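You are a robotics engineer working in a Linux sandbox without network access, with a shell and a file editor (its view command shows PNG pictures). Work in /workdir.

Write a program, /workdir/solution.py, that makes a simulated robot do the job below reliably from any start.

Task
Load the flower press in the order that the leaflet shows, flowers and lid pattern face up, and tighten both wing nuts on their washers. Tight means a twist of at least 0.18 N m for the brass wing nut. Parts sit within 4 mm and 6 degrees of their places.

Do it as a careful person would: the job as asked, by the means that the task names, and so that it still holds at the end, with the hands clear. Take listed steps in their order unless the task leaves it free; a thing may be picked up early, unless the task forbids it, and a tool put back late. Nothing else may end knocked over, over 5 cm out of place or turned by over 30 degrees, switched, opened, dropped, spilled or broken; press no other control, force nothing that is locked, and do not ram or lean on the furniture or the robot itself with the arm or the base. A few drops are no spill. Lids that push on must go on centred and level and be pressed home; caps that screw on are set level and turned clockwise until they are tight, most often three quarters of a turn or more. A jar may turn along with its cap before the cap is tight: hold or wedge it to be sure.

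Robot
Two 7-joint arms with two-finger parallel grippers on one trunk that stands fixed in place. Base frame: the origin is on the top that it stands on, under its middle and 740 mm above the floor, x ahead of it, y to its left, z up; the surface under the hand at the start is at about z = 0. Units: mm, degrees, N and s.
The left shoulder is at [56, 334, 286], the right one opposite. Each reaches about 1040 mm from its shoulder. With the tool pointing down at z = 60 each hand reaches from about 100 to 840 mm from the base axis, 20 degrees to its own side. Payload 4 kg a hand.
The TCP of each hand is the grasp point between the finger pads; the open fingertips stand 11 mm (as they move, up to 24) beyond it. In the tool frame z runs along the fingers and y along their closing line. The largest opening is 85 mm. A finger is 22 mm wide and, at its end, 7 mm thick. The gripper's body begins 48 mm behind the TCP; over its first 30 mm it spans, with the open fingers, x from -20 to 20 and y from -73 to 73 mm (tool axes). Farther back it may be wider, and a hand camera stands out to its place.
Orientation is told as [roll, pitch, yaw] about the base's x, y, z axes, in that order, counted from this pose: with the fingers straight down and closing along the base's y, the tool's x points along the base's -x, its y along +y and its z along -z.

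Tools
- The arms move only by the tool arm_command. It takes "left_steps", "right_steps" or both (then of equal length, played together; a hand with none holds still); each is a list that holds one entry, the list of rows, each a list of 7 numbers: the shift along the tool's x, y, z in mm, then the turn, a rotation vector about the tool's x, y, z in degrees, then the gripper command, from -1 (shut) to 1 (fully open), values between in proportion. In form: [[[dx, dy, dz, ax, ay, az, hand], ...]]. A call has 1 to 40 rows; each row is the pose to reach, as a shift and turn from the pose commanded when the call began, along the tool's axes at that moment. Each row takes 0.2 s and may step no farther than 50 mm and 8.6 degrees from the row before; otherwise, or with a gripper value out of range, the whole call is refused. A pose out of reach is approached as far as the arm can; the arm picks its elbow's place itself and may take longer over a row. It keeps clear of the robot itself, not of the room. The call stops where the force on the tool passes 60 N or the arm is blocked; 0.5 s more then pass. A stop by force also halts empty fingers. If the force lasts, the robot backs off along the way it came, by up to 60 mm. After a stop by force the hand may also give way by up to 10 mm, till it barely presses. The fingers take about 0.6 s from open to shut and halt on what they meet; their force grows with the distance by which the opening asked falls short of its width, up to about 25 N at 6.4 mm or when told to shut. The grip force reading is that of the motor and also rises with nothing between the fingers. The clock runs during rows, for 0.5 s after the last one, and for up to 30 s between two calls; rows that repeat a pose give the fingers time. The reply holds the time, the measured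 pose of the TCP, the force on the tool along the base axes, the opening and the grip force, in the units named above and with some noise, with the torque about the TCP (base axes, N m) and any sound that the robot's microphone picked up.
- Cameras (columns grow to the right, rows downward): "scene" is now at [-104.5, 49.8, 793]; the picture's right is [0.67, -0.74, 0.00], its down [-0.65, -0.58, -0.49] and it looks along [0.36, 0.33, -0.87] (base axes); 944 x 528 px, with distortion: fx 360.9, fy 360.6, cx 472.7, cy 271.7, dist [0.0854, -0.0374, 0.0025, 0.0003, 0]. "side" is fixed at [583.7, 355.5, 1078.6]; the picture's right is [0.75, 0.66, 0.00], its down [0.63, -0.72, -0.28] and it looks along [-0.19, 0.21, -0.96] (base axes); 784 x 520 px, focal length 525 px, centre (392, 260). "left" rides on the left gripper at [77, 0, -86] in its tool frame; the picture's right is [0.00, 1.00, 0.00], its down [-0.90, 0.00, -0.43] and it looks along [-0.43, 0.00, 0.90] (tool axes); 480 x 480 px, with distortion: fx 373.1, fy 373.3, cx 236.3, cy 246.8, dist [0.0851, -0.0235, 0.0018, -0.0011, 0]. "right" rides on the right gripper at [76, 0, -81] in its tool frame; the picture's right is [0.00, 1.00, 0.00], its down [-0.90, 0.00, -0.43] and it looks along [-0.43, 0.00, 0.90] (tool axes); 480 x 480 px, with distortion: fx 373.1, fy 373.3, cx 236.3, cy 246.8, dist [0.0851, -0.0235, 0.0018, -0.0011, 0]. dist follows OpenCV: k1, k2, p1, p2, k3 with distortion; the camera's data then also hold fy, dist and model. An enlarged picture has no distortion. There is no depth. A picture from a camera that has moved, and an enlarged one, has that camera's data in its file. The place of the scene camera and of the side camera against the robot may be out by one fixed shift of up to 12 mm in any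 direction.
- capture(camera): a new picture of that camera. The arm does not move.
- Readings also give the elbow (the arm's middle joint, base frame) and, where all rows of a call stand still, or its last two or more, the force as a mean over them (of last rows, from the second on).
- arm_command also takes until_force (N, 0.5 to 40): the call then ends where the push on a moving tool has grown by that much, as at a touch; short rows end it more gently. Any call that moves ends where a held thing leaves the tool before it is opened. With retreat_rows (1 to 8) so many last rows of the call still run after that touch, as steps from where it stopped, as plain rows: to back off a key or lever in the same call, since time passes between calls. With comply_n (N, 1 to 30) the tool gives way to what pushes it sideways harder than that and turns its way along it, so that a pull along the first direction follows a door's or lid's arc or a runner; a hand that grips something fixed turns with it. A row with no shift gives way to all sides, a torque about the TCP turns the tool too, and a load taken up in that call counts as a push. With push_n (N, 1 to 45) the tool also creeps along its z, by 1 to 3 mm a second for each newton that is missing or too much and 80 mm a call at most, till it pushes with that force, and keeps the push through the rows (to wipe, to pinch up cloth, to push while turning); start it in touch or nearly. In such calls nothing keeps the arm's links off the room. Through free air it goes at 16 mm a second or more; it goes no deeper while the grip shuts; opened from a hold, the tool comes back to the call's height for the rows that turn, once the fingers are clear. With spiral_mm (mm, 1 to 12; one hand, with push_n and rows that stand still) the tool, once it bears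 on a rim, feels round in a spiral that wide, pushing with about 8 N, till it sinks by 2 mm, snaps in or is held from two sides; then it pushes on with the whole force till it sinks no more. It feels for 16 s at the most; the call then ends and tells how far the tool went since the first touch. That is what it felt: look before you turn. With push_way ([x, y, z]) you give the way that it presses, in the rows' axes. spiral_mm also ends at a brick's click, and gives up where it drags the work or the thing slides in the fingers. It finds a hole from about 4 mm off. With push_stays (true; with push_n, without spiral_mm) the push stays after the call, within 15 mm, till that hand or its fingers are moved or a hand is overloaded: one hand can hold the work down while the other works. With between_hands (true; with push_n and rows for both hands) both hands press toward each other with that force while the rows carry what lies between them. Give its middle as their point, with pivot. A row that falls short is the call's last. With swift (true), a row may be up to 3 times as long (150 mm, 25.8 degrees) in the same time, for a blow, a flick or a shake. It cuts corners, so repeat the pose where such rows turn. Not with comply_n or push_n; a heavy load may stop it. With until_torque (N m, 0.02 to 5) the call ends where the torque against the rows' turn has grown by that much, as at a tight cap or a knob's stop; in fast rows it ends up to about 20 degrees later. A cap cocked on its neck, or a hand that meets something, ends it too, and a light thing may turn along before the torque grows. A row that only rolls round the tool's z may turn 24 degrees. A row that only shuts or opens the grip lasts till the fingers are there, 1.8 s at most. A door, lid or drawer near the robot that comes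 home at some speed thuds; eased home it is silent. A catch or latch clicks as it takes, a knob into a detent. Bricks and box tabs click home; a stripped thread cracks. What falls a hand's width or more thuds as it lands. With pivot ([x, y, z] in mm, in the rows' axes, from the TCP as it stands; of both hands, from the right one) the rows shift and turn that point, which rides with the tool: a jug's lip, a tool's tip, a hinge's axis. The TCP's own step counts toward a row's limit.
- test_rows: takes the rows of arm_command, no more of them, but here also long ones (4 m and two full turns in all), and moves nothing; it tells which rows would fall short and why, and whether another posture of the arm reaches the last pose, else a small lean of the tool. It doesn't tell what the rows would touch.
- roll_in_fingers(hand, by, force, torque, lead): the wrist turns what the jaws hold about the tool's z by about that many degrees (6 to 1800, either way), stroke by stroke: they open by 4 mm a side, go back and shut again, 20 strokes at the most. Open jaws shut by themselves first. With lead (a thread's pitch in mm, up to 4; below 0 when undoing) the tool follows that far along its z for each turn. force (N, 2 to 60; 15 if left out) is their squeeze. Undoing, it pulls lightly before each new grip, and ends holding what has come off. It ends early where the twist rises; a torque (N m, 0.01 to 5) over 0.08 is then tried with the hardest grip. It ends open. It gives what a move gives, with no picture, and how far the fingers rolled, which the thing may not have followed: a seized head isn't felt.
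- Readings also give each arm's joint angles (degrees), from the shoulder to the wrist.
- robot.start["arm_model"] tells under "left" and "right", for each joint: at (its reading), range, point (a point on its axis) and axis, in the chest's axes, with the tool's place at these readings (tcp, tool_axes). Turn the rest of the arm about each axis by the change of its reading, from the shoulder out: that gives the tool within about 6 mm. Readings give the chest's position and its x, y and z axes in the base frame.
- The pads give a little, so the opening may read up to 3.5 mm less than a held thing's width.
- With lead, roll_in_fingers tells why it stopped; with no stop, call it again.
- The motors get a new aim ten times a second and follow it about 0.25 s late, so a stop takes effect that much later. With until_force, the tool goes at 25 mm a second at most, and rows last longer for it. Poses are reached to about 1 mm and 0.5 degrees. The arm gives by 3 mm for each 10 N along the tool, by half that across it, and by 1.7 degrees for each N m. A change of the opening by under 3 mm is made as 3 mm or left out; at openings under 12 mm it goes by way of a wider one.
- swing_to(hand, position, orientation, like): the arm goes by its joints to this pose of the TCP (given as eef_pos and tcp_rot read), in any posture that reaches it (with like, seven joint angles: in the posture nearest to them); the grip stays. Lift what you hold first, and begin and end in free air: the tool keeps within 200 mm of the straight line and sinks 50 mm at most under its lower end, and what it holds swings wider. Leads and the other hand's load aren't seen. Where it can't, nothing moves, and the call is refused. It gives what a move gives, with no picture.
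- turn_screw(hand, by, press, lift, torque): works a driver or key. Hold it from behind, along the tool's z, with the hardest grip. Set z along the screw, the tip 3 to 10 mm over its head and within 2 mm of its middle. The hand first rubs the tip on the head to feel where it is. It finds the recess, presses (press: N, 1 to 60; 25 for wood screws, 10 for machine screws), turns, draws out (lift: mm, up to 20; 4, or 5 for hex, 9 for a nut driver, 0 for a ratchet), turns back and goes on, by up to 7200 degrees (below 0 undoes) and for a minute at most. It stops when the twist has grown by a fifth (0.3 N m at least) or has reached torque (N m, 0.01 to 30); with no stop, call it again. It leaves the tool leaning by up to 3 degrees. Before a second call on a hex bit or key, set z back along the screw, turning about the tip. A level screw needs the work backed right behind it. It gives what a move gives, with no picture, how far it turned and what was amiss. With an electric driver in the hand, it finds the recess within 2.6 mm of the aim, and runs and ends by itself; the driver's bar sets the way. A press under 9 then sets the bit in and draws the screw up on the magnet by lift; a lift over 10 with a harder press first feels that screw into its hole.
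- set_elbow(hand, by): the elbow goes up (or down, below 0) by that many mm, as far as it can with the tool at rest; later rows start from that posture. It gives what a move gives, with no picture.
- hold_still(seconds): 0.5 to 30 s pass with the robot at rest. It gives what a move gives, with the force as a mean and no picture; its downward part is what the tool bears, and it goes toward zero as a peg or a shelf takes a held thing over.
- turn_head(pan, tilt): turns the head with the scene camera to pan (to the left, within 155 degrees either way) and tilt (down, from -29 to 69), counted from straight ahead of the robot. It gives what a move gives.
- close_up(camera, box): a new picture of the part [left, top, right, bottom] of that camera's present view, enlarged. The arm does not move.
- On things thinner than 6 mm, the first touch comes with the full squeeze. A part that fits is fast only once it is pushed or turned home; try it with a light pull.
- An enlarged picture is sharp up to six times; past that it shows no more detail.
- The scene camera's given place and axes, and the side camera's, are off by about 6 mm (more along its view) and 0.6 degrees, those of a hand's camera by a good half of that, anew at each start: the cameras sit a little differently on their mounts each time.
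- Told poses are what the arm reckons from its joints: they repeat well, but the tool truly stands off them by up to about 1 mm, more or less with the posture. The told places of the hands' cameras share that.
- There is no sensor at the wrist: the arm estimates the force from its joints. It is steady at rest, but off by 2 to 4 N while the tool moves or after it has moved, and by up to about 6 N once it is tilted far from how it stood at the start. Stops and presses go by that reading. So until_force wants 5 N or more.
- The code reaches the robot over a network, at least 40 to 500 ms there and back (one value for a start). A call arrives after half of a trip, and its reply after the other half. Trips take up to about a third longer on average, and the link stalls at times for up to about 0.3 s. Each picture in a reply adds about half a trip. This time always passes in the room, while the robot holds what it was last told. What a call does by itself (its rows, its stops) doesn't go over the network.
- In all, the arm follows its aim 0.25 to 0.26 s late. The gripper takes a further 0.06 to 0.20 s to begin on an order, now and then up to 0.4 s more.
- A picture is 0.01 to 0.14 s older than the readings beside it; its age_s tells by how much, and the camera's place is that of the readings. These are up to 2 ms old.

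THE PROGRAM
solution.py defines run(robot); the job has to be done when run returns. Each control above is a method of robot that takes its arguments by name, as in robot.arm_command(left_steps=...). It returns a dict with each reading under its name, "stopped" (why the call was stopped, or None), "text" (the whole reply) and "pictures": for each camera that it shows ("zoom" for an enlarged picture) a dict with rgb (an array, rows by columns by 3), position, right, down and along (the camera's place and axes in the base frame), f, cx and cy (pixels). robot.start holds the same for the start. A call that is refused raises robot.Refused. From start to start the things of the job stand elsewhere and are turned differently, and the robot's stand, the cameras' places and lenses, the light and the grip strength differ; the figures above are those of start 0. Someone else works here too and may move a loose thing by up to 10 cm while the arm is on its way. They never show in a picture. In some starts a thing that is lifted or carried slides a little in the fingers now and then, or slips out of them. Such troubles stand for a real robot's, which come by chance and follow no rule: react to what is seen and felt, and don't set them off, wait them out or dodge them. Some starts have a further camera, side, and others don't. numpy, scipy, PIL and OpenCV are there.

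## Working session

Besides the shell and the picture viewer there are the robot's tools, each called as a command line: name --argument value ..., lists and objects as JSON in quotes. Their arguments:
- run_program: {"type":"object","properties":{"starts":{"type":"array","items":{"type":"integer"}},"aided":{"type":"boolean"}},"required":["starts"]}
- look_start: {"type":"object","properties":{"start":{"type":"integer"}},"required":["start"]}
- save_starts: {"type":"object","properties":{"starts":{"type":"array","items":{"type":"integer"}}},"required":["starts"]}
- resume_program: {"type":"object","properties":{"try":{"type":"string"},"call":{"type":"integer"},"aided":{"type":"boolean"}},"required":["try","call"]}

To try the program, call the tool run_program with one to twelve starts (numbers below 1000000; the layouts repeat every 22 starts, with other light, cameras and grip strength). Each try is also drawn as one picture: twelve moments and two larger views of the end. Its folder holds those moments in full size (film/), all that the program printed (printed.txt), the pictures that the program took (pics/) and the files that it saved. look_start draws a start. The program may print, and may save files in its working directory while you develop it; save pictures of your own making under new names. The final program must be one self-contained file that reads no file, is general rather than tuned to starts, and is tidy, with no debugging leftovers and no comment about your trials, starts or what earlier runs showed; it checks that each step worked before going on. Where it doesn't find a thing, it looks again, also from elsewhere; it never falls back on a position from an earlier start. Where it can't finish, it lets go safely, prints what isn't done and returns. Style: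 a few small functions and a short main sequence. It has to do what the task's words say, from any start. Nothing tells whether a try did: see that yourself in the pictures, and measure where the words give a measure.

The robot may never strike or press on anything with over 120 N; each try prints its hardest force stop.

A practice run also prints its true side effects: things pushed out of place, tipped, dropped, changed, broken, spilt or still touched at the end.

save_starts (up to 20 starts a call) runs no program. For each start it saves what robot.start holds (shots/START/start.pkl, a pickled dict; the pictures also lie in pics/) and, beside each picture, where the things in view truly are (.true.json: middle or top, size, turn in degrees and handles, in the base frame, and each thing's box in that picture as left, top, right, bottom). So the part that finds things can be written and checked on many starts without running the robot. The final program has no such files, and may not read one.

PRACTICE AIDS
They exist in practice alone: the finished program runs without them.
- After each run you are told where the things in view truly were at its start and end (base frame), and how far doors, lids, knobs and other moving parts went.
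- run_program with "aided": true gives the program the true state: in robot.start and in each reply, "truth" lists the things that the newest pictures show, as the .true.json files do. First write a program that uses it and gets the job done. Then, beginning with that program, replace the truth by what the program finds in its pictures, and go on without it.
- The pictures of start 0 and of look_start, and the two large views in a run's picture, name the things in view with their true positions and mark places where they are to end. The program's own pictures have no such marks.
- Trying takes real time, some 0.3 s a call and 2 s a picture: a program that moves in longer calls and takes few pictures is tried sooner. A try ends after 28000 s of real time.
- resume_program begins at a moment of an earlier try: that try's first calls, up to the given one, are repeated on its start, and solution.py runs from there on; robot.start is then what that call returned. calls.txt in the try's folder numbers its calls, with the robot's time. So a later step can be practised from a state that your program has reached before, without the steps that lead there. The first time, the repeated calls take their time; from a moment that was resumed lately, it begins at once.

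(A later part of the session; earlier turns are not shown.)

```bash
cd /workdir; cat src/a_core.py src/z_main.py
```

```text
"""Load the flower press as its leaflet shows and tighten both wing nuts (mm, degrees, N)."""
import contextlib
from functools import partial

import cv2
import numpy as np
from numpy.linalg import norm
from scipy import ndimage, optimize
from scipy.spatial.transform import Rotation

UP = np.array([0.0, 0.0, 1.0])
DOWNWARD = np.diag([-1.0, 1.0, -1.0])
NOTHING = np.zeros((1, 3))
UPPER_ARM, FOREARM, WRIST, HEADROOM = 421.0, 314.0, 310.0, 78.0


class Trouble(Exception):
    """A step did not come out as it should."""


def expect(condition, complaint):
    if not condition:
        raise Trouble(complaint)


# Geometry

def turn(vector):
    return Rotation.from_rotvec(vector, degrees=True).as_matrix()


def turn_of(matrix):
    return Rotation.from_matrix(matrix).as_rotvec(degrees=True)


def spin(yaw):
    return turn(UP * yaw)


def wrap(angle, period=360.0):
    return (angle + period / 2) % period - period / 2


def bearing(vector):
    return np.degrees(np.arctan2(vector[1], vector[0]))


def attitude(yaw, lean=0.0, roll=0.0):
    """Tool axes; a positive lean swings the hand's camera over the top."""
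    return Rotation.from_euler('xyz', [roll, lean, yaw], degrees=True).as_matrix() @ DOWNWARD


def angles_of(axes):
    return Rotation.from_matrix(axes @ DOWNWARD).as_euler('xyz', degrees=True)[::-1]


def block(xs, ys, zs):
    return np.array([[x, y, z] for x in xs for y in ys for z in zs], float)


def ring(radius, centre=(0, 0, 0), count=24):
    angle = np.linspace(0, 2 * np.pi, count, endpoint=False)
    return np.stack([np.cos(angle), np.sin(angle), 0 * angle], -1) * radius + centre


class Pose:
    """A place with axes; for a fitted thing also the share of its edges that show and that the picture bears out."""

    def __init__(self, place, axes=np.eye(3), support=0.0, seen=0.0):
        self.place, self.axes, self.support, self.seen = np.array(place, float), axes, support, seen

    def __add__(self, shift):
        return Pose(self.place + shift, self.axes)

    def __matmul__(self, other):
        return Pose(self.at(other.place), self.axes @ other.axes)

    def inverse(self):
        return Pose(-self.place @ self.axes, self.axes.T)

    def at(self, points):
        return self.place + np.asarray(points, float) @ self.axes.T

    def turned(self, vector):
        return Pose(self.place, self.axes @ turn(vector))

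    def lifted_to(self, height):
        return Pose([*self.place[:2], height], self.axes)

    def gap_to(self, other):
        return norm((self.place - other.place)[:2])

    @property
    def yaw(self):
        return bearing(self.axes[:, 0])

    @property
    def tilt(self):
        return np.degrees(np.arccos(np.clip(self.axes[2, 2], -1, 1)))


def finger_length(gap):
    """How far the fingertips stand beyond the TCP at this opening."""
    return np.sqrt(57.15 ** 2 - (gap / 2 - 5.2) ** 2) - 32.5


def gripper_solids(gap, spare=0.0):
    """The fingers and their links as convex bodies in the tool frame."""
    tip, inner = finger_length(gap), gap / 2
    finger = np.vstack([block([-11 - spare, 11 + spare], [inner - spare, inner + 7 + spare], [tip + spare]),
                        block([-11 - spare, 11 + spare], [inner - spare, inner + 13 + spare], [tip - 38])])
    links = np.vstack([block([-19, 19], [inner + 4, inner + 33], [tip - 42]), block([-19, 19], [inner + 4, 62], [-55])])
    return [finger, finger * [1, -1, 1], links, links * [1, -1, 1]]


def gripper_points(width, opening):
    """Points all over the gripper as it closes from an opening to a width, in the tool frame."""
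    across = np.outer([-1, 1], np.linspace(width / 2, opening / 2 + 8, 3)).ravel()
    return np.vstack([block(np.linspace(-11, 11, 5), across, finger_length(width) - np.array([0, 4, 8, 14, 24, 36])),
                      block(np.linspace(-19, 19, 5), np.linspace(-1, 1, 15) * (opening / 2 + 34), [finger_length(opening) - 42]),
                      block([-20, 20], np.linspace(-70, 70, 9), [-50, -75]), block([-45, 45], [-40, 0, 40], [-85, -120, -160])])


# The robot

def camera_pose(picture):
    axes = np.array([picture[k] for k in ('right', 'down', 'along')]).T
    return Pose(picture['position'], Rotation.from_matrix(axes).as_matrix())


class View:
    """A hand camera's picture with its place in the base frame."""

    def __init__(self, picture, hand):
        self.rgb, self.gap = picture['rgb'], hand.gap
        self.tool = Pose(hand.now.place, camera_pose(picture).axes @ hand.camera.axes.T)
        self.told = self.tool @ hand.camera
        self.focal = np.array([picture['f'], picture.get('fy', picture['f'])])
        self.centre = np.array([picture['cx'], picture['cy']])
        self.dist = np.array(picture.get('dist', np.zeros(5)), float)
        self.correct(hand.mount)
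        self.prepare()

    def prepare(self):
        self.colour = self.rgb.astype(np.float32)
        self.clear = np.pad(np.full(np.subtract(self.rgb.shape[:2], 4), 255, np.uint8), 2)
        for solid in gripper_solids(self.gap, 1.2):
            self.hide(self.tool.at(solid))

    def correct(self, mount):
        """Apply the camera's shift and turn on its mount, given in tool axes."""
        self.eye = self.told.place + self.tool.axes @ mount[:3]
        self.axes = turn(self.tool.axes @ mount[3:]) @ self.told.axes

    def project(self, points):
        local = (points - self.eye) @ self.axes
        flat = np.clip(local[..., :2] / np.maximum(local[..., 2:], 1e-3), -1.2, 1.2)
        x, y, (k1, k2, p1, p2, k3) = flat[..., 0], flat[..., 1], self.dist
        r = x * x + y * y
        bend = np.stack([2 * p1 * x * y + p2 * (r + 2 * x * x), p1 * (r + 2 * y * y) + 2 * p2 * x * y], -1)
        return (flat * (1 + r * (k1 + r * (k2 + r * k3)))[..., None] + bend) * self.focal + self.centre

    def slid(self, points, height):
        """The points at this height that show at the same places of the picture."""
        return self.eye + (points - self.eye) * (height - self.eye[2]) / (points[..., 2:] - self.eye[2])

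    def middle(self, height):
        """The point at this height that shows in the middle of what the fingers leave of the picture."""
        return self.slid(self.eye + self.axes @ [0, -0.11, 1], height)

    def pixels(self, places, image=None):
        flat = places.reshape(-1, 2).astype(np.float32)
        padded = np.pad(flat, ((0, 1024 - len(flat) % 1024), (0, 0))).reshape(-1, 1024, 2)
        values = cv2.remap(self.colour if image is None else image, padded, None, cv2.INTER_LINEAR)
        values = values.reshape(padded.size // 2, -1)
        return values[:len(flat)].reshape(*places.shape[:-1], values.shape[1])

    def sees(self, places):
        return self.pixels(places, self.clear)[..., 0] > 250

    def hide(self, corners):
        """Leave out the part of the picture that this convex body covers."""
        cv2.fillConvexPoly(self.clear, cv2.convexHull(self.project(corners).astype(np.int32)), 0)

    def plan(self, pose, half, grain=1.0):
        """A patch of a pose's x-y plane as seen from above: its x and y, its colours and which of them show."""
        x, y = np.meshgrid(*(np.arange(-h, h + grain / 2, grain) for h in half))
        places = self.project(pose.at(np.stack([x, y, 0 * x], -1)))
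        return x, y, self.pixels(places), self.sees(places)


class Hand:
    """One arm with its gripper and camera."""

    def __init__(self, robot, side):
        self.robot, self.side, self.sign = robot, side, 1 if side == 'left' else -1
        self.shoulder = np.array(robot.start['arm_model'][side]['point'][1]) + robot.start['chest position']
        self.mount, self.burden = np.zeros(6), NOTHING
        self.note(robot.start)
        self.aim, self.aim_gap = self.now, min(self.gap, 85.0)
        self.camera = self.now.inverse() @ camera_pose(robot.start['pictures'][side])

    def note(self, reply):
        self.reply = reply
        self.now = Pose(reply[f'{self.side}_eef_pos'], attitude(*reply[f'{self.side}_tcp_rot'][::-1]))
        self.gap = reply[f'{self.side}_finger_gap']
        self.force = np.array(reply[f'{self.side}_wrist_force'])
        self.torque = np.array(reply[f'{self.side}_ft_torque'])
        self.joints = np.array(reply[f'{self.side}_joint angles'])

    def play(self, poses, **options):
        """Run through these poses, one a row; tell whether the arm was stopped on the way."""
        for first in range(0, len(poses), 40):
            part = poses[first:first + 40]
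            steps = [self.aim.inverse() @ pose for pose in part]
            rows = [np.r_[step.place, turn_of(step.axes), self.aim_gap / 42.5 - 1].tolist() for step in steps]
            self.note(self.robot.arm_command(**{f'{self.side}_steps': [rows]}, **options))
            self.aim = self.now if self.reply['stopped'] or 'out of reach' in self.reply['text'] else part[-1]
            if 'left the tool' in (self.reply['stopped'] or ''):
                self.burden = NOTHING
                raise Trouble('the part has slipped out of the fingers')
            if self.reply['stopped']:
                return True
        return False

    @staticmethod
    def path(start, goal, step=45.0, swing=None, arch=1):
        """Rows along a line, turning by the given yaw or else the short way round; an arch puts off the change of height."""
        begin, shift = angles_of(start.axes), goal.place - start.place
        change = wrap(angles_of(goal.axes) - begin)
        change[0] = change[0] if swing is None else swing
        count = int(max(norm(shift * [1, 1, arch]) / step, np.hypot(abs(change[0]) + abs(change[2]), change[1]) / 8.2)) + 1
        return [Pose(start.place + shift * [k, k, k ** arch], attitude(*(begin + change * k))) for k in np.arange(1, count + 1) / count]

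    def move(self, goal, step=45.0, rest=1, **options):
        return self.play(self.path(self.aim, goal, step) + [goal] * rest, **options)

    def feel(self, goal, force=8.0):
        """Go gently to a pose; tell whether something was touched before it."""
        return self.move(goal, step=4.0, until_force=force)

    def trimmed(self, goal):
        """The aim that makes up for what the joints fell short by in the last move."""
        expect(norm(self.aim.place - self.now.place) < 4 and 'out of reach' not in self.reply['text'], 'the arm does not get there')
        return self.aim @ self.now.inverse() @ goal

    def sink(self, goal):
        """Come straight down to a pose exactly."""
        self.move(goal + UP * 9, step=10.0)
        for height in (4, 0):
            self.move(self.trimmed(goal + UP * height), rest=2)

    def grip(self, gap):
        self.aim_gap = float(np.clip(gap, 0, 85))
        self.play([self.aim])

    def limbs(self, pose):
        """The wrist, and the highest place that the elbow can take, with the tool at this pose."""
        wrist = pose.at([0, 0, -WRIST])
        line = wrist - self.shoulder
        span = norm(line)
        along = np.clip((UPPER_ARM ** 2 + span ** 2 - FOREARM ** 2) / (2 * span), -UPPER_ARM, UPPER_ARM)
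        above = UP - line * line[2] / span ** 2
        return wrist, self.shoulder + line / span * along + above / norm(above) * np.sqrt(UPPER_ARM ** 2 - along ** 2)

    def wrist_angles(self, pose):
        """The wrist's bend, and its twist from the middle of its range."""
        wrist, elbow = self.limbs(pose)
        x, y, z = (wrist - elbow) @ pose.axes
        return np.degrees(np.arctan2(np.hypot(x, y), z)), np.degrees(np.arctan2(y, x))

    def ease(self, pose):
        """How far the arm stays from its limits at this pose, roughly in degrees."""
        span, (bend, twist) = norm(self.limbs(pose)[0] - self.shoulder), self.wrist_angles(pose)
        return min((span - 245) / 2, (730 - span) / 2, 117 - bend, bend - 8, 175 - abs(twist))

    def easiest(self, poses, enough=20.0):
        """The first of these poses that the arm takes with ease, or else the least strained one."""
        return max(poses, key=lambda pose: min(self.ease(pose), enough))

    def crossing(self, start, goal):
        """Rows between two high poses that turn the way round that the wrist allows and strain the arm least."""
        sweep = wrap(bearing(self.limbs(goal)[0] - self.shoulder) - bearing(self.limbs(start)[0] - self.shoulder))
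        twist = wrap(self.wrist_angles(goal)[1] + 180 * (self.joints[5] < 0))
        wanted = twist + self.sign * self.joints[6] + sweep
        yaws = angles_of(start.axes)[0], angles_of(goal.axes)[0]
        swing = wanted + wrap(yaws[1] - yaws[0] - wanted)
        early, late = Pose(start.place, goal.axes), Pose(goal.place, start.axes)
        first, last = Pose(start.place, attitude(yaws[0])), Pose(goal.place, attitude(yaws[1]))
        arches = (3, 2, 1) if start.place[2] > goal.place[2] + 100 else (1,)
        ways = [self.path(start, goal, swing=swing, arch=arch) for arch in arches]
        ways += [self.path(start, first) + self.path(first, last, swing=swing, arch=arches[0]) + self.path(last, goal),
                 self.path(start, late, arch=arches[0]) + self.path(late, goal, swing=swing),
                 self.path(start, early, swing=swing) + self.path(early, goal, arch=arches[0])]
        eases = [min(12.0, *(self.ease(pose) for pose in way)) for way in ways]
        return next(way for way, ease in zip(ways, eases) if ease >= max(eases) - 2)

    def clear(self, pose, height=0.0):
        """The pose raised to this height, and so far that the fingers and their load pass over all the work."""
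        return pose.lifted_to(max(pose.place[2], height, HEADROOM + 35, HEADROOM - (self.burden @ pose.axes[2]).min()))

    def travel(self, goal, height=0.0):
        """Rise, cross over and come down at the pose."""
        self.unfold(goal)
        start, over = self.clear(self.aim, height), self.clear(goal, height)
        rows = self.path(self.aim, start) if start.place[2] > self.aim.place[2] else []
        expect(not self.play(rows + self.crossing(start, over) + [over] * 2), 'the arm was stopped on its way')
        self.unfold(goal)
        sag = self.limbs(self.aim)[1][2] - self.reply[f'{self.side}_elbow'][2]
        if sag > 25:
            self.note(self.robot.set_elbow(hand=self.side, by=float(sag)))
        miss = self.now.place - self.aim.place
        self.aim = self.now if norm(miss) > 2 else self.aim + 0.3 * miss
        if norm(self.aim.place - goal.place) > 1.5:
            expect(not self.move(goal, rest=2), 'the arm was stopped on its way')

    def unfold(self, goal):
        """If the shoulder or the wrist is bent backwards and the hand is empty, swing into the plain posture high over a pose."""
        if not self.burden.any() and (self.joints[5] < 0 or self.joints[1] < 0 and abs(self.joints[2]) > 60):
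            say(self, 'unfold')
            high = goal.lifted_to(max(goal.place[2], 300))
            self.move(self.aim.lifted_to(high.place[2]))
            like = [-self.sign * bearing(high.place - self.shoulder), 25, 0, 65, 0, 90, -self.sign * self.wrist_angles(high)[1]]
            with contextlib.suppress(self.robot.Refused):
                self.note(self.robot.swing_to(hand=self.side, position=high.place.tolist(), like=np.array(like).tolist(),
                                              orientation=angles_of(high.axes)[::-1].tolist()))
                self.aim = self.now

    def stance(self, point, axes, distance, pixel=(240, 170)):
        """The pose with these axes from which the point shows at this pixel from this far."""
        ray = self.camera.axes @ np.append((np.array(pixel) - 240) / 373, 1)
        return Pose(point - axes @ (self.camera.place + self.mount[:3] + distance * ray / norm(ray)), axes)

    def look(self):
        return View(self.robot.capture(camera=self.side)['pictures'][self.side], self)

    def enlarge(self, view, point, half):
        """A closer picture of what lies within this distance of a point of the present view."""
        size = np.clip(half * view.focal[0] / norm(point - view.eye), 40, 200)
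        middle = np.clip(view.project(point), size, len(view.rgb) - size)
        box = np.round([*(middle - size), *(middle + size)]).astype(int).tolist()
        return View(self.robot.close_up(camera=self.side, box=box)['pictures']['zoom'], self)


# The job

def achieve(bench, step, tries=9):
    """Try a step until it works, letting go safely whenever it does not; tell whether it has."""
    bench.left_at, bench.misses = None, []
    for _ in range(tries):
        try:
            step()
            return True
        except (Trouble, bench.hand.robot.Refused) as trouble:
            print(f'Trying again: {trouble}.')
            log('TROUBLE', trouble, bench.hand.reply['time'], bench.hand.reply['stopped'])
            with contextlib.suppress(Trouble, bench.hand.robot.Refused):
                bench.recover()
    return False


def steps_of_job(bench):
    steps = [('find the press', bench.calibrate)]
    steps += [(f'load layer {k + 1} ({kind})', partial(load_layer, bench, kind)) for k, kind in enumerate(LEAFLET_ORDER)]
    steps += [(f'fit the {name} washer', partial(fit_washer, bench, end)) for name, end in ENDS]
    for name, end in ENDS:
        steps += [(f'set on the {name} wing nut', partial(fit_nut, bench, end)),
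                  (f'tighten the {name} wing nut', partial(tighten_nut, bench, end))]
    return steps


def run(robot):
    side = 'left' if robot.start['pictures']['scene']['along'][1] > 0 else 'right'
    bench = Bench(Hand(robot, side))
    steps = steps_of_job(bench)
    while steps and achieve(bench, steps[0][1]):
        log('DONE', steps[0][0], bench.hand.reply['time'])
        steps.pop(0)
        ck(bench, f'left{len(steps)}')
    bench.hand.move(bench.hand.aim.lifted_to(max(bench.hand.aim.place[2], 220)))
    print('Not done: ' + '; '.join(step[0] for step in steps) if steps else 'The press is loaded and both wing nuts are tight.')
```

```bash
cd /workdir; cat src/b_fit.py src/c_boards.py
```

```text
# Fitting shapes to pictures

class Shape:
    """What draws a thing's edges in a picture: closed lines, and the outlines of convex solids."""

    def __init__(self, lines=(), solids=(), pitch=1.0):
        self.lines, self.solids, self.pitch = list(lines), list(solids), pitch

    def edges(self, view, pose):
        """Points on the edges in the thing's own frame, and the edges' normals in the picture."""
        drawn = [view.project(pose.at(solid)).astype(np.float32) for solid in self.solids]
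        orders = [cv2.convexHull(flat, returnPoints=False)[:, 0] for flat in drawn]
        points, normals = [], []
        lines = [line for line in self.lines if not orders or line[0, 2] < pose.inverse().at(view.eye)[2]]
        for k, loop in enumerate([solid[order] for solid, order in zip(self.solids, orders)] + lines):
            loop = np.vstack([loop, loop[:1]])
            way = np.append(0, np.cumsum(norm(np.diff(loop, axis=0), axis=1)))
            marks = np.arange(self.pitch / 2, way[-1] - 0.05, self.pitch)
            here, ahead = (np.stack([np.interp(marks + d, way, c) for c in loop.T], -1) for d in (0, 0.05))
            flat = view.project(pose.at(here))
            along = view.project(pose.at(ahead)) - flat
            keep = norm(along, axis=1) > 0.3 * np.percentile(norm(along, axis=1), 90) + 1e-9
            for j, order in enumerate(orders):
                if j != k < len(orders):
                    keep &= np.array([cv2.pointPolygonTest(drawn[j][order], tuple(p), False) < 0 for p in flat], bool)
            points.append(here[keep])
            normals.append(along[keep, ::-1] * [1, -1] / norm(along[keep], axis=1)[:, None])
        return np.vstack(points), np.vstack(normals)


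def nearest_edges(view, flat, normals, reach):
    """How far along each normal the best colour edge lies (pixels), how strong it is, and whether it shows."""
    steps = np.arange(-np.ceil(reach) - 3, np.ceil(reach) + 3.1, 0.5)
    lines = flat[:, None] + normals[:, None] * steps[:, None]
    beside = normals[:, None, ::-1] * [1, -1]
    colours = sum(view.pixels(lines + beside * k) for k in (-1, 0, 1)) / 3
    slope = norm(ndimage.gaussian_filter1d(colours, 1.6, axis=1, order=1), axis=2) * 2
    peaks = (slope >= np.roll(slope, 1, 1)) & (slope >= np.roll(slope, -1, 1)) & (np.abs(steps) <= reach)
    best = np.clip(np.argmax(peaks * np.sqrt(slope) * (1 - 0.5 * (steps / (reach + 1)) ** 2), axis=1), 1, len(steps) - 2)
    low, top, high = (slope[np.arange(len(flat)), best + k] for k in (-1, 0, 1))
    shift = steps[best] + 0.25 * np.clip((high - low) / np.maximum(2 * top - low - high, 1e-6), -1, 1)
    return shift, top * peaks.any(1), view.sees(lines[:, [3, len(steps) // 2, -4]]).all(1)


def refine(views, shape, pose, freedom, reach=4.0, tolerance=0.35):
    """Fit a pose to the pictures' edges; freedom is the spread of its three shifts and three turns in its own axes."""
    freedom = np.array(freedom, float)
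    free = np.flatnonzero(freedom)

    def moved(values):
        change = np.zeros(6)
        change[free] = values * freedom[free]
        return pose @ Pose(change[:3], turn(change[3:]))

    def misfit(values):
        now = moved(values)
        return np.concatenate([((view.project(now.at(points)) - goal) * normals).sum(1)
                               for view, points, goal, normals in matches] + [values])

    values = np.zeros(len(free))
    for span in (reach, reach, reach / 2, reach / 4, 0, 0):
        now, matches, hits, total = moved(values), [], [], 1
        for view in views:
            scale = view.focal[0] / norm(now.place - view.eye)
            points, normals = shape.edges(view, now)
            flat = view.project(now.at(points))
            shift, strength, shows = nearest_edges(view, flat, normals, max(span * scale, 2 * tolerance * scale, 2.0))
            good, unit = shows & (strength > 2.5), max(max(tolerance, span / 3) * scale, 0.7)
            matches.append((view, points[good], (flat + normals * shift[:, None])[good], normals[good] / unit))
            hits.append((good & (np.abs(shift) < unit))[shows])
            total += len(points)
        values = optimize.least_squares(misfit, values, loss='cauchy', f_scale=0.6, max_nfev=8).x
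    hits, result = np.concatenate(hits), moved(values)
    result.support, result.seen = hits.sum() / max(len(hits), 8), len(hits) / total
    return result


def seek(view, shape, poses, radius, grain):
    """Where the picture's edges match the shape in one of these poses, shifted level by up to a radius; the best first."""
    centre = poses[0].place
    size = int(max(norm(part, axis=1).max() for part in shape.lines + shape.solids) * 1.3 / grain) + 2
    x, y, colours, shows = view.plan(Pose(centre), [(round(radius / grain) + size) * grain] * 2, grain)
    smooth = cv2.GaussianBlur(np.sqrt(colours), (0, 0), 0.8)
    slopes = (cv2.Sobel(smooth, cv2.CV_32F, 1, 0) + 1j * cv2.Sobel(smooth, cv2.CV_32F, 0, 1)) / 8
    field = (slopes ** 2).sum(2) / ((np.abs(slopes) ** 2).sum(2) + 0.012) * ndimage.binary_erosion(shows, iterations=2)
    stretch = view.project(centre + np.eye(3)[:2]) - view.project(centre)
    scores = []
    for pose in poses:
        points, normals = shape.edges(view, pose)
        cells = (view.slid(pose.at(points), centre[2]) - centre)[:, :2] / grain
        kernel = np.zeros((2 * size + 1, 2 * size + 1), complex)
        np.add.at(kernel, tuple(np.clip(cells.round().astype(int) + size, 0, 2 * size).T[::-1]),
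                  np.exp(2j * np.angle(normals @ stretch.T @ [1, 1j])) / len(points))
        scores.append(cv2.filter2D(field.real, -1, kernel.real) + cv2.filter2D(field.imag, -1, kernel.imag))
    best, which = np.max(scores, 0) * (np.hypot(x, y) <= radius), np.argmax(scores, 0)
    peaks = sorted(map(tuple, np.argwhere((best == ndimage.maximum_filter(best, size // 2 + 1)) & (best > 0.15))), key=lambda at: -best[at])
    return [Pose(poses[which[at]].place + [x[at], y[at], 0], poses[which[at]].axes, best[at]) for at in peaks[:12]]


def locate(view, shape, poses, radius, grain, freedom, count=2):
    """Search round these poses and fit the best matches; the support is zero where there is none."""
    fits = [refine([view], shape, pose, freedom, 5 * grain, grain) for pose in seek(view, shape, poses, radius, grain)[:count]]
    return max(fits + [Pose(poses[0].place, poses[0].axes)], key=lambda pose: pose.support * min(pose.seen + 0.4, 1))


# The base and the layers

def rounded(length, width, radius=4.0):
    """The outline of a board's top face."""
    arc = ring(radius, count=12)
    signs = [(1, 1), (-1, 1), (-1, -1), (1, -1)]
    return np.vstack([arc[np.arange(3 * k, 3 * k + 4) % 12] + [x * (length / 2 - radius), y * (width / 2 - radius), 0]
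                      for k, (x, y) in enumerate(signs)])


LENGTH, WIDTH, HOLE, RACK, BASE, BOLT_TOP = 176.0, 54.0, 73.0, 12.0, 16.0, 65.0
DECK_LENGTH, DECK_WIDTH, DECK, RIB = 190.0, 44.0, 8.0, 15.0
THICKNESS = {'card': 4.4, 'daisy': 3.0, 'fern': 3.0, 'viola': 3.0, 'lid': 10.0}
LEAFLET_ORDER = ['card', 'daisy', 'card', 'fern', 'card', 'viola', 'card', 'lid']
ENDS = [('first', -1), ('second', 1)]
FACE = block(range(-88, 89, 8), range(-24, 25, 8), [0])
BOARD = Shape([rounded(LENGTH, WIDTH)], pitch=2.0)
LAYER = Shape([rounded(LENGTH, WIDTH), ring(4, (HOLE, 0, 0)), ring(4, (-HOLE, 0, 0))], pitch=1.0)
FLOWER = ring(1, count=36) * np.tile([10.4, 10.2, 9.6, 8.7, 9.6, 10.2], 6)[:, None]
LID = Shape([rounded(LENGTH, WIDTH), rounded(105, 34.4, 7)] + [FLOWER + [x, 0, 0] for x in (-27.5, 0, 27.5)], pitch=2.0)


def bolt(height):
    """What stands out of a bolt, down to this far under its flat tip."""
    return Shape([ring(2)], [np.vstack([ring(3, UP * -height), ring(3, UP * -1), ring(2)])], pitch=0.3)


BOLT_END = bolt(3)


def find_rectangles(view, height, length=LENGTH, width=WIDTH, grain=2.0):
    """Level rectangles of this size in the picture, the best first."""
    centre = view.middle(height)
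    half = min(0.95 * norm(centre - view.eye), 440)
    _, _, colours, shows = view.plan(Pose(centre), (half, half), grain / 2)
    size = (len(shows) // 2, len(shows) // 2)
    colours = cv2.resize(np.sqrt(colours), size, interpolation=cv2.INTER_AREA)
    shows = cv2.erode(cv2.resize(shows.astype(np.float32), size), np.ones((3, 3)))
    slopes = [cv2.Sobel(colours, cv2.CV_32F, *order) / 8 for order in ((1, 0), (0, 1))]
    long, short = round(length / grain / 2), round(width / grain / 2)
    best, best_yaw = np.zeros(size, np.float32), np.zeros(size, np.float32)
    for yaw in np.arange(0, 180, 2.5):
        cos, sin = np.float32(np.cos(np.radians(yaw))), np.float32(np.sin(np.radians(yaw)))
        along, across = (norm(slopes[0] * a + slopes[1] * b, axis=2) for a, b in ((cos, sin), (-sin, cos)))
        twist = cv2.getRotationMatrix2D((size[0] / 2, size[0] / 2), yaw, 1)
        sides = []
        for edge, window, offset, axis in ((across - 2 * along, (2 * long - 4, 1), short, 0),
                                           (along - 2 * across, (1, 2 * short - 4), long, 1)):
            edge = cv2.warpAffine(np.clip(edge / 0.25, 0, 1) * shows, twist, size)
            edge = cv2.blur(edge, window, borderType=cv2.BORDER_CONSTANT)
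            sides += [np.roll(edge, offset, axis), np.roll(edge, -offset, axis)]
        score = np.sqrt(sides[0] * sides[1] + 1e-6) * (0.2 + 0.4 * (sides[2] + sides[3]))
        score = cv2.warpAffine(score, twist, size, flags=cv2.WARP_INVERSE_MAP | cv2.INTER_LINEAR)
        best_yaw[score > best] = yaw
        best = np.maximum(best, score)
    peaks = np.argwhere((best == ndimage.maximum_filter(best, int(40 / grain))) & (best > 0.3))
    peaks = sorted(peaks, key=lambda peak: -best[tuple(peak)])[:14]
    return [Pose(centre + [(col + 0.25) * grain - half, (row + 0.25) * grain - half, 0], spin(best_yaw[row, col]))
            for row, col in peaks]


def kind_of(view, pose):
    """Which layer lies at this pose, told by its colour and its picture."""
    x, y, colours, shows = view.plan(pose, (86, 24))
    logs = np.log(colours + 8)
    border, middle = shows & ((np.abs(y) > 21) | (np.abs(x) > 80)), shows & (np.abs(x) < 50) & (np.abs(y) < 12)
    if middle.sum() < 1500 or border.sum() < 300:
        return None
    ground = np.median(logs[border], axis=0)
    red, green, blue = (logs[middle] - ground).T
    if np.percentile(blue - green, 80) > 0.25:
        return 'viola'
    if np.percentile(green - (red + blue) / 2, 80) > 0.12:
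        return 'fern'
    if ground[2] - ground[0] > -0.18:
        return 'daisy' if np.percentile(red - blue, 98) > 0.25 else None
    return 'lid' if np.median([darkness(view, pose, along, 6, 13.5) for along in (-27, 0, 27)]) > 0.2 else 'card'


def is_covered(view, pose):
    """Whether something of another colour lies across a board."""
    x, y, colours, _ = view.plan(pose, (86, 24))
    hue = np.log((colours[..., 2] + 8) / (colours[..., 0] + 8))
    return np.ptp([np.median(hue[(np.abs(y) > 20) & (np.abs(x - along) < 12)]) for along in range(-72, 73, 24)]) > 0.31


def darkness(view, pose, along, inner, outer):
    """How much darker a board is on a small circle than on a larger one round it, in each colour."""
    rings = [np.log(view.pixels(view.project(pose.at(ring(radius, (along, 0, 0))))) + 8) for radius in (outer, inner)]
    return np.median(rings[0], axis=0) - np.median(rings[1], axis=0)


def has_holes(view, pose):
    """Whether both holes show dark, as they do where no bolt fills them."""
    return min(darkness(view, pose, along, 1.5, 8).mean() for along in (-HOLE, HOLE)) > 0.4


def boards_in(view, height):
    """The boards that lie at about this height in a picture."""
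    rough = [refine([view], BOARD, pose, (6, 6, 6, 0, 0, 4), 5, 1.2) for pose in find_rectangles(view, height)]
    fitted = [refine([view], BOARD, pose, (2, 2, 3, 2, 2, 1), 3, 0.8) for pose in rough if pose.support > 0.6]
    return [pose for pose in fitted if pose.support > 0.86 and pose.seen > 0.8 and pose.tilt < 20 and -3 < pose.place[2] < BOLT_TOP]


def leaning_boards(view, point):
    """The boards that lie round a point in a picture, level or leaning on something."""
    boards = []
    for height, roll, pitch in ((4, 0, 0), (18, 30, 16), (50, 12, 16)):
        tilts = sorted({(0, 0, 0), (roll, 0, 0), (-roll, 0, 0), (0, pitch, 0), (0, -pitch, 0)})
        for first in range(0, 180, 30):
            poses = [Pose([*point[:2], height], spin(yaw) @ turn(tilt)) for yaw in range(first, first + 30, 5) for tilt in tilts]
            boards += seek(view, BOARD, poses, 140, 2.5)[:3]
    boards = sorted(boards, key=lambda pose: -pose.support)[:20]
    boards = [refine([view], BOARD, pose, (8, 8, 15, 15, 10, 5) if pose.place[2] > 4 else (6, 6, 0, 0, 0, 4), 7, 1.5) for pose in boards]
    boards = [refine([view], LAYER, pose, (3, 3, 6, 6, 6, 2), 2, 0.7) for pose in boards if pose.support > 0.55]
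    boards = [pose for pose in boards if pose.support > 0.68 and pose.seen > 0.8 and -4 < pose.place[2] < BOLT_TOP + 20]
    boards = [pose for pose in boards if min(norm(darkness(view, pose, along, 2, 7)) for along in (-HOLE, HOLE)) > 0.2]
    return [pose for pose in boards if all(pose.support >= other.support for other in boards if other.gap_to(pose) < 12)]


def bolt_tip(hand, view, guess, radius=6.0):
    """The flat tip of a bolt near this pose, found in an enlarged picture."""
    close = hand.enlarge(view, guess.place, radius + 10)
    tip = locate(close, BOLT_END, [guess], radius, 0.15, (0.5, 0.5, 0, 0, 0, 0))
    if tip.support < 0.7:
        save(close, 'tipbad', guess=(guess.place, guess.axes))
    return tip


def bolts_in(hand, view, guess):
    """The press as its two bolts show it, their known spacing giving the height; None if they are not there."""
    tips = [bolt_tip(hand, view, guess @ Pose([x, 0, BOLT_TOP])) for x in (-HOLE, HOLE)]
    line = tips[1].place - tips[0].place
    middle = view.eye + (tips[0].place + line / 2 - view.eye) * 2 * HOLE / norm(line)
    press = Pose(middle - UP * BOLT_TOP, spin(bearing(line)))
    log('bolts', ps(press), [round(tip.support, 2) for tip in tips], round(norm(line), 2))
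    return press if min(tip.support for tip in tips) > 0.6 and abs(norm(line) - 2 * HOLE) < 5 else None
```

```bash
cd /workdir; cat src/d_bench.py src/e_layers.py
```

```text
# Keeping track of the work

class Bench:
    """What is known of the work, and the looks that keep it up to date."""

    def __init__(self, hand):
        self.hand, self.press, self.top = hand, None, BASE
        self.layers, self.stacks, self.misses = [], [], []
        self.deck, self.posts = Pose([-999, 0, DECK]), {end: (9, BOLT_TOP + 2) for _, end in ENDS}
        self.held, self.load, self.way_back, self.left_at = None, None, None, None

    @property
    def lidded(self):
        return self.top > BASE + sum(THICKNESS[kind] for kind in LEAFLET_ORDER[:-1]) + 1

    def bolt(self, end, height=BOLT_TOP):
        return self.press @ Pose([end * HOLE, 0, height])

    def clearance(self, points):
        """How far the nearest of these points stays beside the press."""
        return norm(np.maximum(np.abs(self.press.inverse().at(points))[..., :2] - [LENGTH / 2, WIDTH / 2], 0), axis=-1).min()

    def intrusion(self, points):
        """How deep the worst of these points goes into the table, the washers' block, the press or what stands on it."""
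        x, y, _ = np.abs(self.deck.inverse().at(points)).T
        rib_or_peg = (np.abs(x - 25) < 5) | (np.hypot(x - 71, y) < 5)
        heights = np.where(rib_or_peg, RIB, DECK) * (x < DECK_LENGTH / 2) * (y < DECK_WIDTH / 2)
        x, y, _ = self.press.inverse().at(points).T
        heights[(np.abs(x) < LENGTH / 2 + 2) & (np.abs(y) < WIDTH / 2 + 2)] = self.top
        for end, (radius, height) in self.posts.items():
            heights[np.hypot(x - end * HOLE, y) < radius] = height
        return (heights - points[:, 2]).max()

    def missed_with(self, grip):
        """How often a grip like this has failed."""
        return sum(grip.gap_to(miss) < 25 and abs(grip.axes[:, 1] @ miss.axes[:, 1]) > 0.8 for miss in self.misses)

    def merit(self, pose):
        """How well a pose suits the arm and keeps wrist and camera off the leaflet, which stands behind the washers' block."""
        behind = -(self.deck.inverse() @ pose).at([[0, 0, 0], [0, 0, -WRIST], self.hand.camera.place])[:, 1]
        return min(self.hand.ease(pose), 12) - max(behind.max() - behind[0] - 20, 0) / 12 - max(behind.max() - 90, 0)

    def look(self):
        view = self.hand.look()
        if self.held:
            view.hide((view.tool @ self.held).at(self.load))
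        return view

    def look_at(self, point, distance, not_from=None):
        """Look down at a point with as little turning of the hand as the arm's reach allows, but not from near this eye."""
        hand, yaw = self.hand, angles_of(self.hand.aim.axes)[0]
        turns = sorted(((k, lean) for k in range(-180, 180, 20) for lean in (10, 0, 22, -12, 35)),
                       key=lambda turn: abs(turn[0]) + 5 * abs(turn[1] - 8))
        stances = [hand.stance(point, attitude(yaw + k, lean), distance) for k, lean in turns]
        if not_from is not None:
            old_eye = point + (not_from - point) * distance / norm(not_from - point)
            stances = [pose for pose in stances if norm(pose.at(hand.camera.place) - old_eye) > distance / 4]
        stance = hand.easiest(stances)
        hand.travel(stance, stance.place[2])
        return self.look()

    def take_in(self, view):
        """Note the loose layers that a picture shows, and the boards that may be the press."""
        for pose in boards_in(view, BASE) + (boards_in(view, self.top) if self.top > BASE + 10 else []):
            self.layers = [(kind, known) for kind, known in self.layers if known.gap_to(pose) > 25]
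            shaft = bolt(BOLT_TOP - self.top)
            shafts = np.mean([refine([view], shaft, pose @ Pose([x, 0, BOLT_TOP - self.top]), (1, 1, 0, 0, 0, 0), 1.5, 0.7).support
                              for x in (-HOLE, HOLE)])
            holed = has_holes(view, pose)
            log('  board', kind_of(view, pose), ps(pose), round(shafts, 2), holed)
            if holed and not (self.press and self.press.gap_to(pose) < 4):
                self.layers.append((kind_of(view, pose), pose))
            if abs(pose.place[2] - self.top) < 15 and (shafts > (0.65 if holed else 0.4) or self.lidded):
                self.stacks.append(Pose([*pose.place[:2], 0], spin(pose.yaw), shafts))

    def survey(self, found, near=None):
        """Look over the arm's side of the table, first round a likely place, until the thing is found."""
        expect(not self.held, 'the press is not where it was')
        hand = self.hand
        spots = [hand.shoulder * [1, 1, 0] + spin(hand.sign * angle) @ [radius, 0, 15]
                 for angle, radius in ((25, 520), (55, 300), (-5, 520), (45, 680), (80, 450), (15, 720), (20, 280))]
        for spot, distance in ([] if near is None else [(near, 420)]) + [(spot, 480) for spot in spots]:
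            result = found(self.look_at(spot, distance))
            if result:
                return result
        raise Trouble('not all that is needed can be seen')

    def press_in(self, view, guess):
        """The press near this pose, by its bolts or, once that is on, by its lid; None if it is not there."""
        if self.lidded:
            poses = [guess @ Pose(UP * self.top, spin(yaw)) for yaw in range(-14, 15, 2)]
            lid = locate(view, LID, poses, 30, 1.0, (2, 2, 0, 0, 0, 2))
            log('top', ps(lid))
            return lid + UP * -self.top if lid.support > 0.75 else None
        press, board = self.hand.mount.any() and bolts_in(self.hand, view, guess), Pose(UP)
        if press:
            return press
        for shift in ((0, 0, 0), (0, 12, 0), (0, -12, 0), (14, 0, 0), (-14, 0, 0)):
            if board.support < 0.88:
                fit = refine([view], BOARD, guess @ Pose(shift + UP * self.top), (8, 8, 6, 0, 0, 3), 10, 0.8)
                board = max(board, fit, key=lambda pose: pose.support)
        log('top', ps(board))
        guess = board.lifted_to(board.place[2] - BASE if self.top == BASE else 0)
        return bolts_in(self.hand, view, guess) if board.support > 0.6 else None

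    def measure_press(self, guess):
        """Look at the press past both sides of the fingers; tell the picture if it is there."""
        hand, back = self.hand, Pose([-30, 0, -80])
        yaw = 90 * np.sign(wrap(angles_of(hand.aim.axes)[0] - guess.yaw) + 1e-6)
        hand.travel(hand.clear(hand.easiest(guess @ Pose(UP * BOLT_TOP, attitude(yaw + flip)) @ back for flip in (0, 180))))
        view = self.look()
        press = self.press_in(view, guess)
        if not press:
            return None
        turned_round = self.press and abs(wrap(press.yaw - self.press.yaw)) > 90
        self.press = press.turned(UP * 180) if turned_round else press
        self.layers = [(kind, known) for kind, known in self.layers if known.gap_to(press) > 4]
        return view

    def find_press(self):
        """Measure the press where it was, or search for it; tell the last picture of it."""
        def found(view):
            self.stacks = []
            self.take_in(view)
            guesses = sorted(self.stacks, key=lambda pose: -pose.support)
            return next(filter(None, map(self.measure_press, guesses)), None)

        return self.press and self.measure_press(self.press) or self.survey(found, self.press and self.press.place)

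    def calibrate(self):
        """Find how the camera sits on its mount by looking at the bolts from several sides."""
        self.find_press()
        hand, views, goals = self.hand, [], []
        stances = [self.press @ Pose(UP * BOLT_TOP, attitude(yaw, lean)) @ Pose([0, 0, -back]) for yaw, lean, back in
                   ((0, 0, 50), (0, -15, 130), (90, 20, 110), (180, 0, 50), (180, 15, 130), (270, -10, 110))]
        ends = block([-HOLE, HOLE], [0], [BOLT_TOP])
        for stance in sorted((pose for pose in stances if hand.ease(pose) > 0), key=lambda pose: hand.wrist_angles(pose)[1]):
            hand.travel(stance)
            view = hand.look()
            press = self.press_in(view, self.press)
            if press:
                views.append(view)
                goals.append(view.project(press.at(ends)))
        expect(len(views) > 3, 'the press is not where it was')

        def misfit(values):
            points = Pose([*values[6:8], 0], spin(values[8])).at(ends)
            for view in views:
                view.correct(values[:6])
            errors = [(view.project(points) - goal).ravel() * 2 for view, goal in zip(views, goals)]
            return np.concatenate(errors + [values[:6] / [3, 3, 3, 0.5, 0.5, 0.5]])

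        fit = optimize.least_squares(misfit, [*hand.mount, *self.press.place[:2], self.press.yaw], loss='soft_l1')
        log('mount', fit.x, 'misfit', np.abs(fit.fun).mean(), np.abs(fit.fun).max(), len(views))
        expect(np.abs(fit.fun).max() < 6, 'the press has moved between the looks')
        hand.mount, self.press = fit.x[:6], Pose([*fit.x[6:8], 0], spin(fit.x[8]))

    def pinch(self, thing, corners, grip, width, slack, lifted=None, gaps=(0,)):
        """Close the open fingers on a thing and lift it a little; they may bear on something this far above the grip."""
        hand = self.hand
        tips = grip.at(block([-11, 11], [-width / 2, width / 2], [finger_length(width)]))
        grip = grip + UP * np.clip(self.intrusion(tips) - 1.8, 0, 6)
        self.misses.append(grip)
        expect(not hand.move(grip @ Pose([0, 0, -22]), until_force=15), 'the hand met something on its way to the part')
        if hand.feel(hand.trimmed(grip)):
            say(hand, 'touched')
            expect(hand.now.place[2] - grip.place[2] < slack, 'the fingers met something beside the part')
            hand.move(hand.aim + UP * (finger_length(width) - finger_length(hand.gap)) / 5)
        say(hand, 'at grip')
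        for gap in gaps:
            hand.grip(gap)
        say(hand, 'gripped')
        self.held, self.load, self.way_back = hand.now.inverse() @ thing, corners, hand.aim + UP
        hand.burden = self.held.at(corners)
        expect(self.holds(), 'the fingers closed on nothing')
        hand.move(lifted @ self.held.inverse() if lifted else hand.aim + UP * 14, step=7)
        expect(self.holds(), 'the part has slipped out of the fingers')
        self.misses.pop()

    def holds(self):
        return self.hand.burden.any() and self.hand.gap > self.hand.aim_gap + 2

    def shove(self, start, shift):
        """Come down with the fingers shut, and push gently along the table."""
        hand, opening = self.hand, self.hand.aim_gap
        log('shove', ps(self.press.inverse() @ start), shift @ self.press.axes)
        self.misses = [start]
        hand.grip(0)
        hand.travel(start + UP * 30)
        if hand.feel(hand.trimmed(start)):
            hand.move(hand.aim + UP)
        say(hand, 'behind it')
        hand.feel(hand.aim + shift, 10)
        say(hand, 'shoved')
        hand.move(hand.aim + (UP * 50 - shift / 8), step=10)
        hand.grip(opening)

    def measure_held(self, view, shape, freedom, grain):
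        """Find how the held thing sits in the fingers, allowing for a slide or a swing about their closing line."""
        expect(self.holds(), 'the part has slipped out of the fingers')
        pads, best = Pose([0, 0, finger_length(self.hand.gap) - 4]), Pose(UP)
        for slide, pitch in ((slide, pitch) for slide in (0, 1, -1) for pitch in (0, 7, -7, 15, -15, 25, -25)):
            guess = view.tool @ pads @ Pose([slide * 20 * grain, 0, 0], turn([0, pitch, 0])) @ pads.inverse() @ self.held
            pose = refine([view], shape, guess, freedom, 16 * grain, 1.5 * grain)
            pose = refine([view], shape, pose, np.array(freedom) / 2, 4 * grain, grain)
            best = max(best, pose, key=lambda fit: fit.support * (fit.seen > 0.2))
            if best.support > 0.85:
                break
        log('held', ps(self.held.inverse() @ view.tool.inverse() @ best)[:-11], round(best.support, 2), round(best.seen, 2), self.hand.gap, slide, pitch)
        if best.support <= 0.85:
            save(view, 'heldbad', guess=_pl(view.tool @ self.held))
        expect(best.support > 0.7, 'the part sits badly in the fingers')
        self.held = view.tool.inverse() @ best

    def release(self, gap):
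        self.hand.grip(gap)
        self.hand.burden = NOTHING
        if self.held:
            self.held, self.left_at = None, (self.hand.now @ self.held).place

    def recover(self):
        """Put back what the fingers hold, rise clear of the work, and then look for the press anew."""
        hand, laden = self.hand, self.holds()
        with contextlib.suppress(Trouble):
            if laden:
                hand.travel(self.way_back + UP * 30)
                hand.feel(self.way_back)
        self.release(hand.gap + 12 if hand.aim_gap < 20 else hand.aim_gap)
        hand.move(hand.aim.lifted_to(max(hand.aim.place[2], 140)))
        if laden:
            self.find_press()


# Loading the layers

OPENING = WIDTH + 14
ROUND_LAYER = gripper_points(WIDTH, OPENING)


def edge_grip(layer, thickness, lean, flip, shift):
    """The tool's pose that holds a layer by its long edges, this far from their middle."""
    dip = max(thickness + 1.5, 6.3) - 6 * abs(np.sin(np.radians(lean)))
    return layer @ Pose([shift, 0, -dip], attitude(flip, lean)) @ Pose([0, 0, -finger_length(WIDTH)])


def best_grip(bench, layer, thickness):
    """How well the arm can take a layer and bring it to the press, and with which lean, flip and shift."""
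    hand, seat = bench.hand, bench.press + UP * (bench.top + thickness)

    def ease(grip):
        return min(hand.ease(grip), hand.ease(grip.lifted_to(max(grip.place[2], 105))))

    def worth(lean, flip, shift):
        grip = edge_grip(layer, thickness, lean, flip, shift)
        at_press = max(ease(edge_grip(seat, thickness, lean, flip + 90 - 90 * way, shift * way)) for way in (-1, 1))
        cramp = np.clip(bench.intrusion(grip.at(ROUND_LAYER)) - 3.5, 0, 8)
        return min(ease(grip), at_press, 16) + ease(grip) / 1000 - abs(lean) / 10 - abs(shift) / 3 - 8 * cramp - 30 * bench.missed_with(grip)

    choices = [(lean, flip, shift) for lean in range(-36, 37, 6) for flip in (0, 180) for shift in range(-60, 61, 20)]
    return max((worth(*choice), choice) for choice in choices)


def is_seated(bench, board, top):
    """Whether a board lies in line with the press, and no higher than this."""
    in_line = board.gap_to(bench.press) < 6 and abs(wrap(board.yaw - bench.press.yaw, 180)) < 5
    return in_line and board.tilt < 3 and board.place[2] < bench.press.place[2] + top + 2.2


def fallen_layer(bench, kind):
    """The layer that has left the fingers, which lies least like those on the racks, with its picture; None if it does not show."""
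    spot, view = np.append(bench.left_at[:2], RACK + 8), None

    def oddness(pose):
        askew = min(abs(pose.place[2] - RACK - THICKNESS[kind]) + pose.tilt, 8) + 8 * (bench.clearance(pose.at(FACE)) < 13)
        return askew - pose.gap_to(Pose(spot)) / 30 + 30 * pose.support

    for _ in range(3):
        view = bench.look_at(spot, 380, view and view.eye)
        boards = leaning_boards(view, spot)
        save(view, 'fallen', spot=spot, kind=kind, top=bench.top, press=_pl(bench.press), boards=[_pl(b) for b in boards])
        boards = [pose for pose in boards if kind_of(view, pose) == kind and not is_seated(bench, pose, BASE)]
        if boards:
            log('fallen', ps(bench.press.inverse() @ max(boards, key=oddness)), len(boards))
            return max(boards, key=oddness), view
    return None, view


def best_shove(bench, view, layer):
    """Where the shut fingers come down behind a layer's edge, and the shift that brings it out onto the bare blue table."""
    hand, level = bench.hand, Pose(layer.place, spin(layer.yaw)).lifted_to(max(layer.at(BOARD.lines[0])[:, 2].min() - 5, 0))
    clutter = (view.colour[..., 0] > view.colour[..., 2]).astype(np.float32)
    outline = view.project(layer.at(block([-91, 91], [-30, 30], [0, -5])))
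    cv2.fillConvexPoly(clutter, cv2.convexHull(outline.astype(np.int32)), 0)
    area = level.at(FACE)

    def worth(shove):
        start, shift = shove
        swept = np.vstack([area + shift, start.at(block([-10, 0, 10], [-7, 0, 7], [finger_length(0)]))])
        cramp = max(bench.intrusion((start + shift * k).at(gripper_points(0, 0))) for k in (0, 0.5, 1))
        jam = bench.intrusion(area + shift + UP * 3) - bench.intrusion(area + UP * 3)
        return (min(hand.ease(start), hand.ease(start + shift), 8) * 5 + min(bench.clearance(level.place + shift), 80)
                + (level + shift).gap_to(bench.press) / 5 - view.pixels(view.project(swept), clutter).sum()
                - 200 * (cramp > 1) - 100 * (jam > 3) - 60 * bench.missed_with(start))

    pushes = [((101 * way, 0), (-65 * way, 0)) for way in (-1, 1)]
    pushes += [((along, 40 * way), (0, -45 * way)) for way in (-1, 1) for along in (0, -35, 35, -75, 75)]
    shoves = [(level @ Pose([*behind, abs(lean) / 5], attitude(bearing(shift) + flip, lean)) @ Pose([0, 0, -finger_length(0)]),
               level.axes[:, :2] @ shift) for behind, shift in pushes for flip in (-90, 90) for lean in (0, 15, -15, 30, -30)]
    return max(shoves, key=worth)


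def freed_layer(bench, kind):
    """The layer that has left the fingers, lying so that they get round it; None if it does not show."""
    for _ in range(4):
        layer, view = fallen_layer(bench, kind)
        if not layer or is_seated(bench, layer, bench.top + THICKNESS[kind]):
            break
        grip = edge_grip(layer, THICKNESS[kind], *best_grip(bench, layer, THICKNESS[kind])[1])
        log('cramp', round(bench.intrusion(grip.at(ROUND_LAYER)), 1), len(bench.misses))
        if bench.intrusion(grip.at(ROUND_LAYER)) < 6 and len(bench.misses) < 2:
            break
        start, shift = best_shove(bench, view, layer)
        bench.shove(start, shift)
        bench.left_at = layer.place + shift / 2
    return layer


def racked_layer(bench, kind):
    """The loose layer of this kind that is easiest to take."""
    def found(view):
        bench.take_in(view)
        return kind in dict(bench.layers)

    if kind not in dict(bench.layers):
        bench.survey(found)
    return max((pose for k, pose in bench.layers if k == kind), key=lambda pose: best_grip(bench, pose, THICKNESS[kind]))


def take_layer(bench, kind, fallen):
    """Measure the layer that has fallen, or else one from the racks, from close by and take it up level by its long edges."""
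    hand, thickness, last = bench.hand, THICKNESS[kind], fallen or racked_layer(bench, kind)
    bench.layers = [(k, known) for k, known in bench.layers if k != kind or known.gap_to(last) > 25]
    _, choice = best_grip(bench, last, thickness)
    hand.travel(edge_grip(last, thickness, *choice) @ Pose([0, 0, -110]))
    view = hand.look()
    layer = refine([view], LAYER, last, (8, 8, 6, 4 * bool(fallen), 4 * bool(fallen), 4), 9)
    layer = refine([view], LAYER, layer, (2, 2, 3, 2, 2, 1), 2, 0.5)
    log('layer', kind, ps(layer), kind_of(view, layer), choice)
    if not (layer.support > 0.7 and kind_of(view, layer) == kind and (fallen or has_holes(view, layer))):
        save(view, 'layerbad', guess=_pl(last))
        bench.take_in(view)
        raise Trouble(f'the {kind} layer is not where it was')
    level, corners = Pose(layer.place, spin(layer.yaw)), block([-90, 90], [-29, 29], [0, -thickness])
    layer = layer if layer.tilt > 2 else level
    lifted = level.lifted_to(layer.at(corners)[:, 2].max() + 14)
    bench.pinch(layer, corners, edge_grip(layer, thickness, *choice), WIDTH, thickness - 1, lifted)
    check_layer(bench)


def check_layer(bench):
    """Measure how the layer sits in the fingers; tell the picture."""
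    view = bench.hand.look()
    bench.measure_held(view, LAYER, (5, 1.5, 3, 1.5, 4, 1.5), 0.4)
    return view


def thread_layer(bench, thickness):
    """Lower the held layer over both bolts and let it go on the stack."""
    hand = bench.hand

    def tool_at(height, flip):
        return bench.press @ Pose([0, 0, height + thickness], spin(flip)) @ bench.held.inverse()

    bench.find_press()
    flip = max((0, 180), key=lambda flip: min(hand.ease(tool_at(z, flip)) for z in (bench.top, BOLT_TOP + 15)))
    hand.travel(tool_at(BOLT_TOP + 15, flip))
    check_layer(bench)
    hand.sink(tool_at(BOLT_TOP + 2, flip))
    entered = hand.trimmed(tool_at(BOLT_TOP - thickness - 7, flip))
    touched = hand.feel(entered) and hand.feel(entered)
    say(hand, 'entered')
    view = check_layer(bench)
    layer = bench.press.inverse() @ view.tool @ bench.held
    log('through', ps(layer)[:-11])
    holes = layer.at(block([-HOLE, HOLE], [0], [-thickness]))
    expect(not touched and holes[:, 2].max() < BOLT_TOP - 2.5, 'the layer caught on a bolt')
    near = max(bench.bolt(-1), bench.bolt(1), key=lambda tip: -norm(view.project(tip.place) - [240, 225]))
    tip = bolt_tip(hand, view, near, 3.0)
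    log('tip', (tip.place - near.place) @ bench.press.axes, round(tip.support, 2))
    expect(tip.support > 0.6, 'the bolts have not come through the layer')
    fingertips = bench.held.inverse().at(block([-11, 11], [0], [finger_length(WIDTH)]))
    seat = tool_at(bench.top + 0.7 - min(fingertips[:, 2].min() + thickness, 0), flip)
    hand.feel(hand.trimmed(seat))
    say(hand, 'down')
    expect(bench.holds() and hand.now.place[2] < seat.place[2] + 3, 'the layer does not go down to the stack')
    bench.release(OPENING)


def load_layer(bench, kind):
    """Put a layer on the stack and see that it lies there face up."""
    thickness = THICKNESS[kind]
    bench.hand.grip(OPENING)
    fallen = bench.left_at is not None and freed_layer(bench, kind)
    if not (fallen and is_seated(bench, fallen, bench.top + thickness)):
        take_layer(bench, kind, fallen)
        thread_layer(bench, thickness)
    view, top = bench.find_press(), bench.press + UP * (bench.top + thickness)
    log('ON?', kind, kind_of(view, top), is_covered(view, top))
    expect(kind_of(view, top) == kind and not is_covered(view, top), 'the layer does not lie on the stack')
    bench.top += thickness
```

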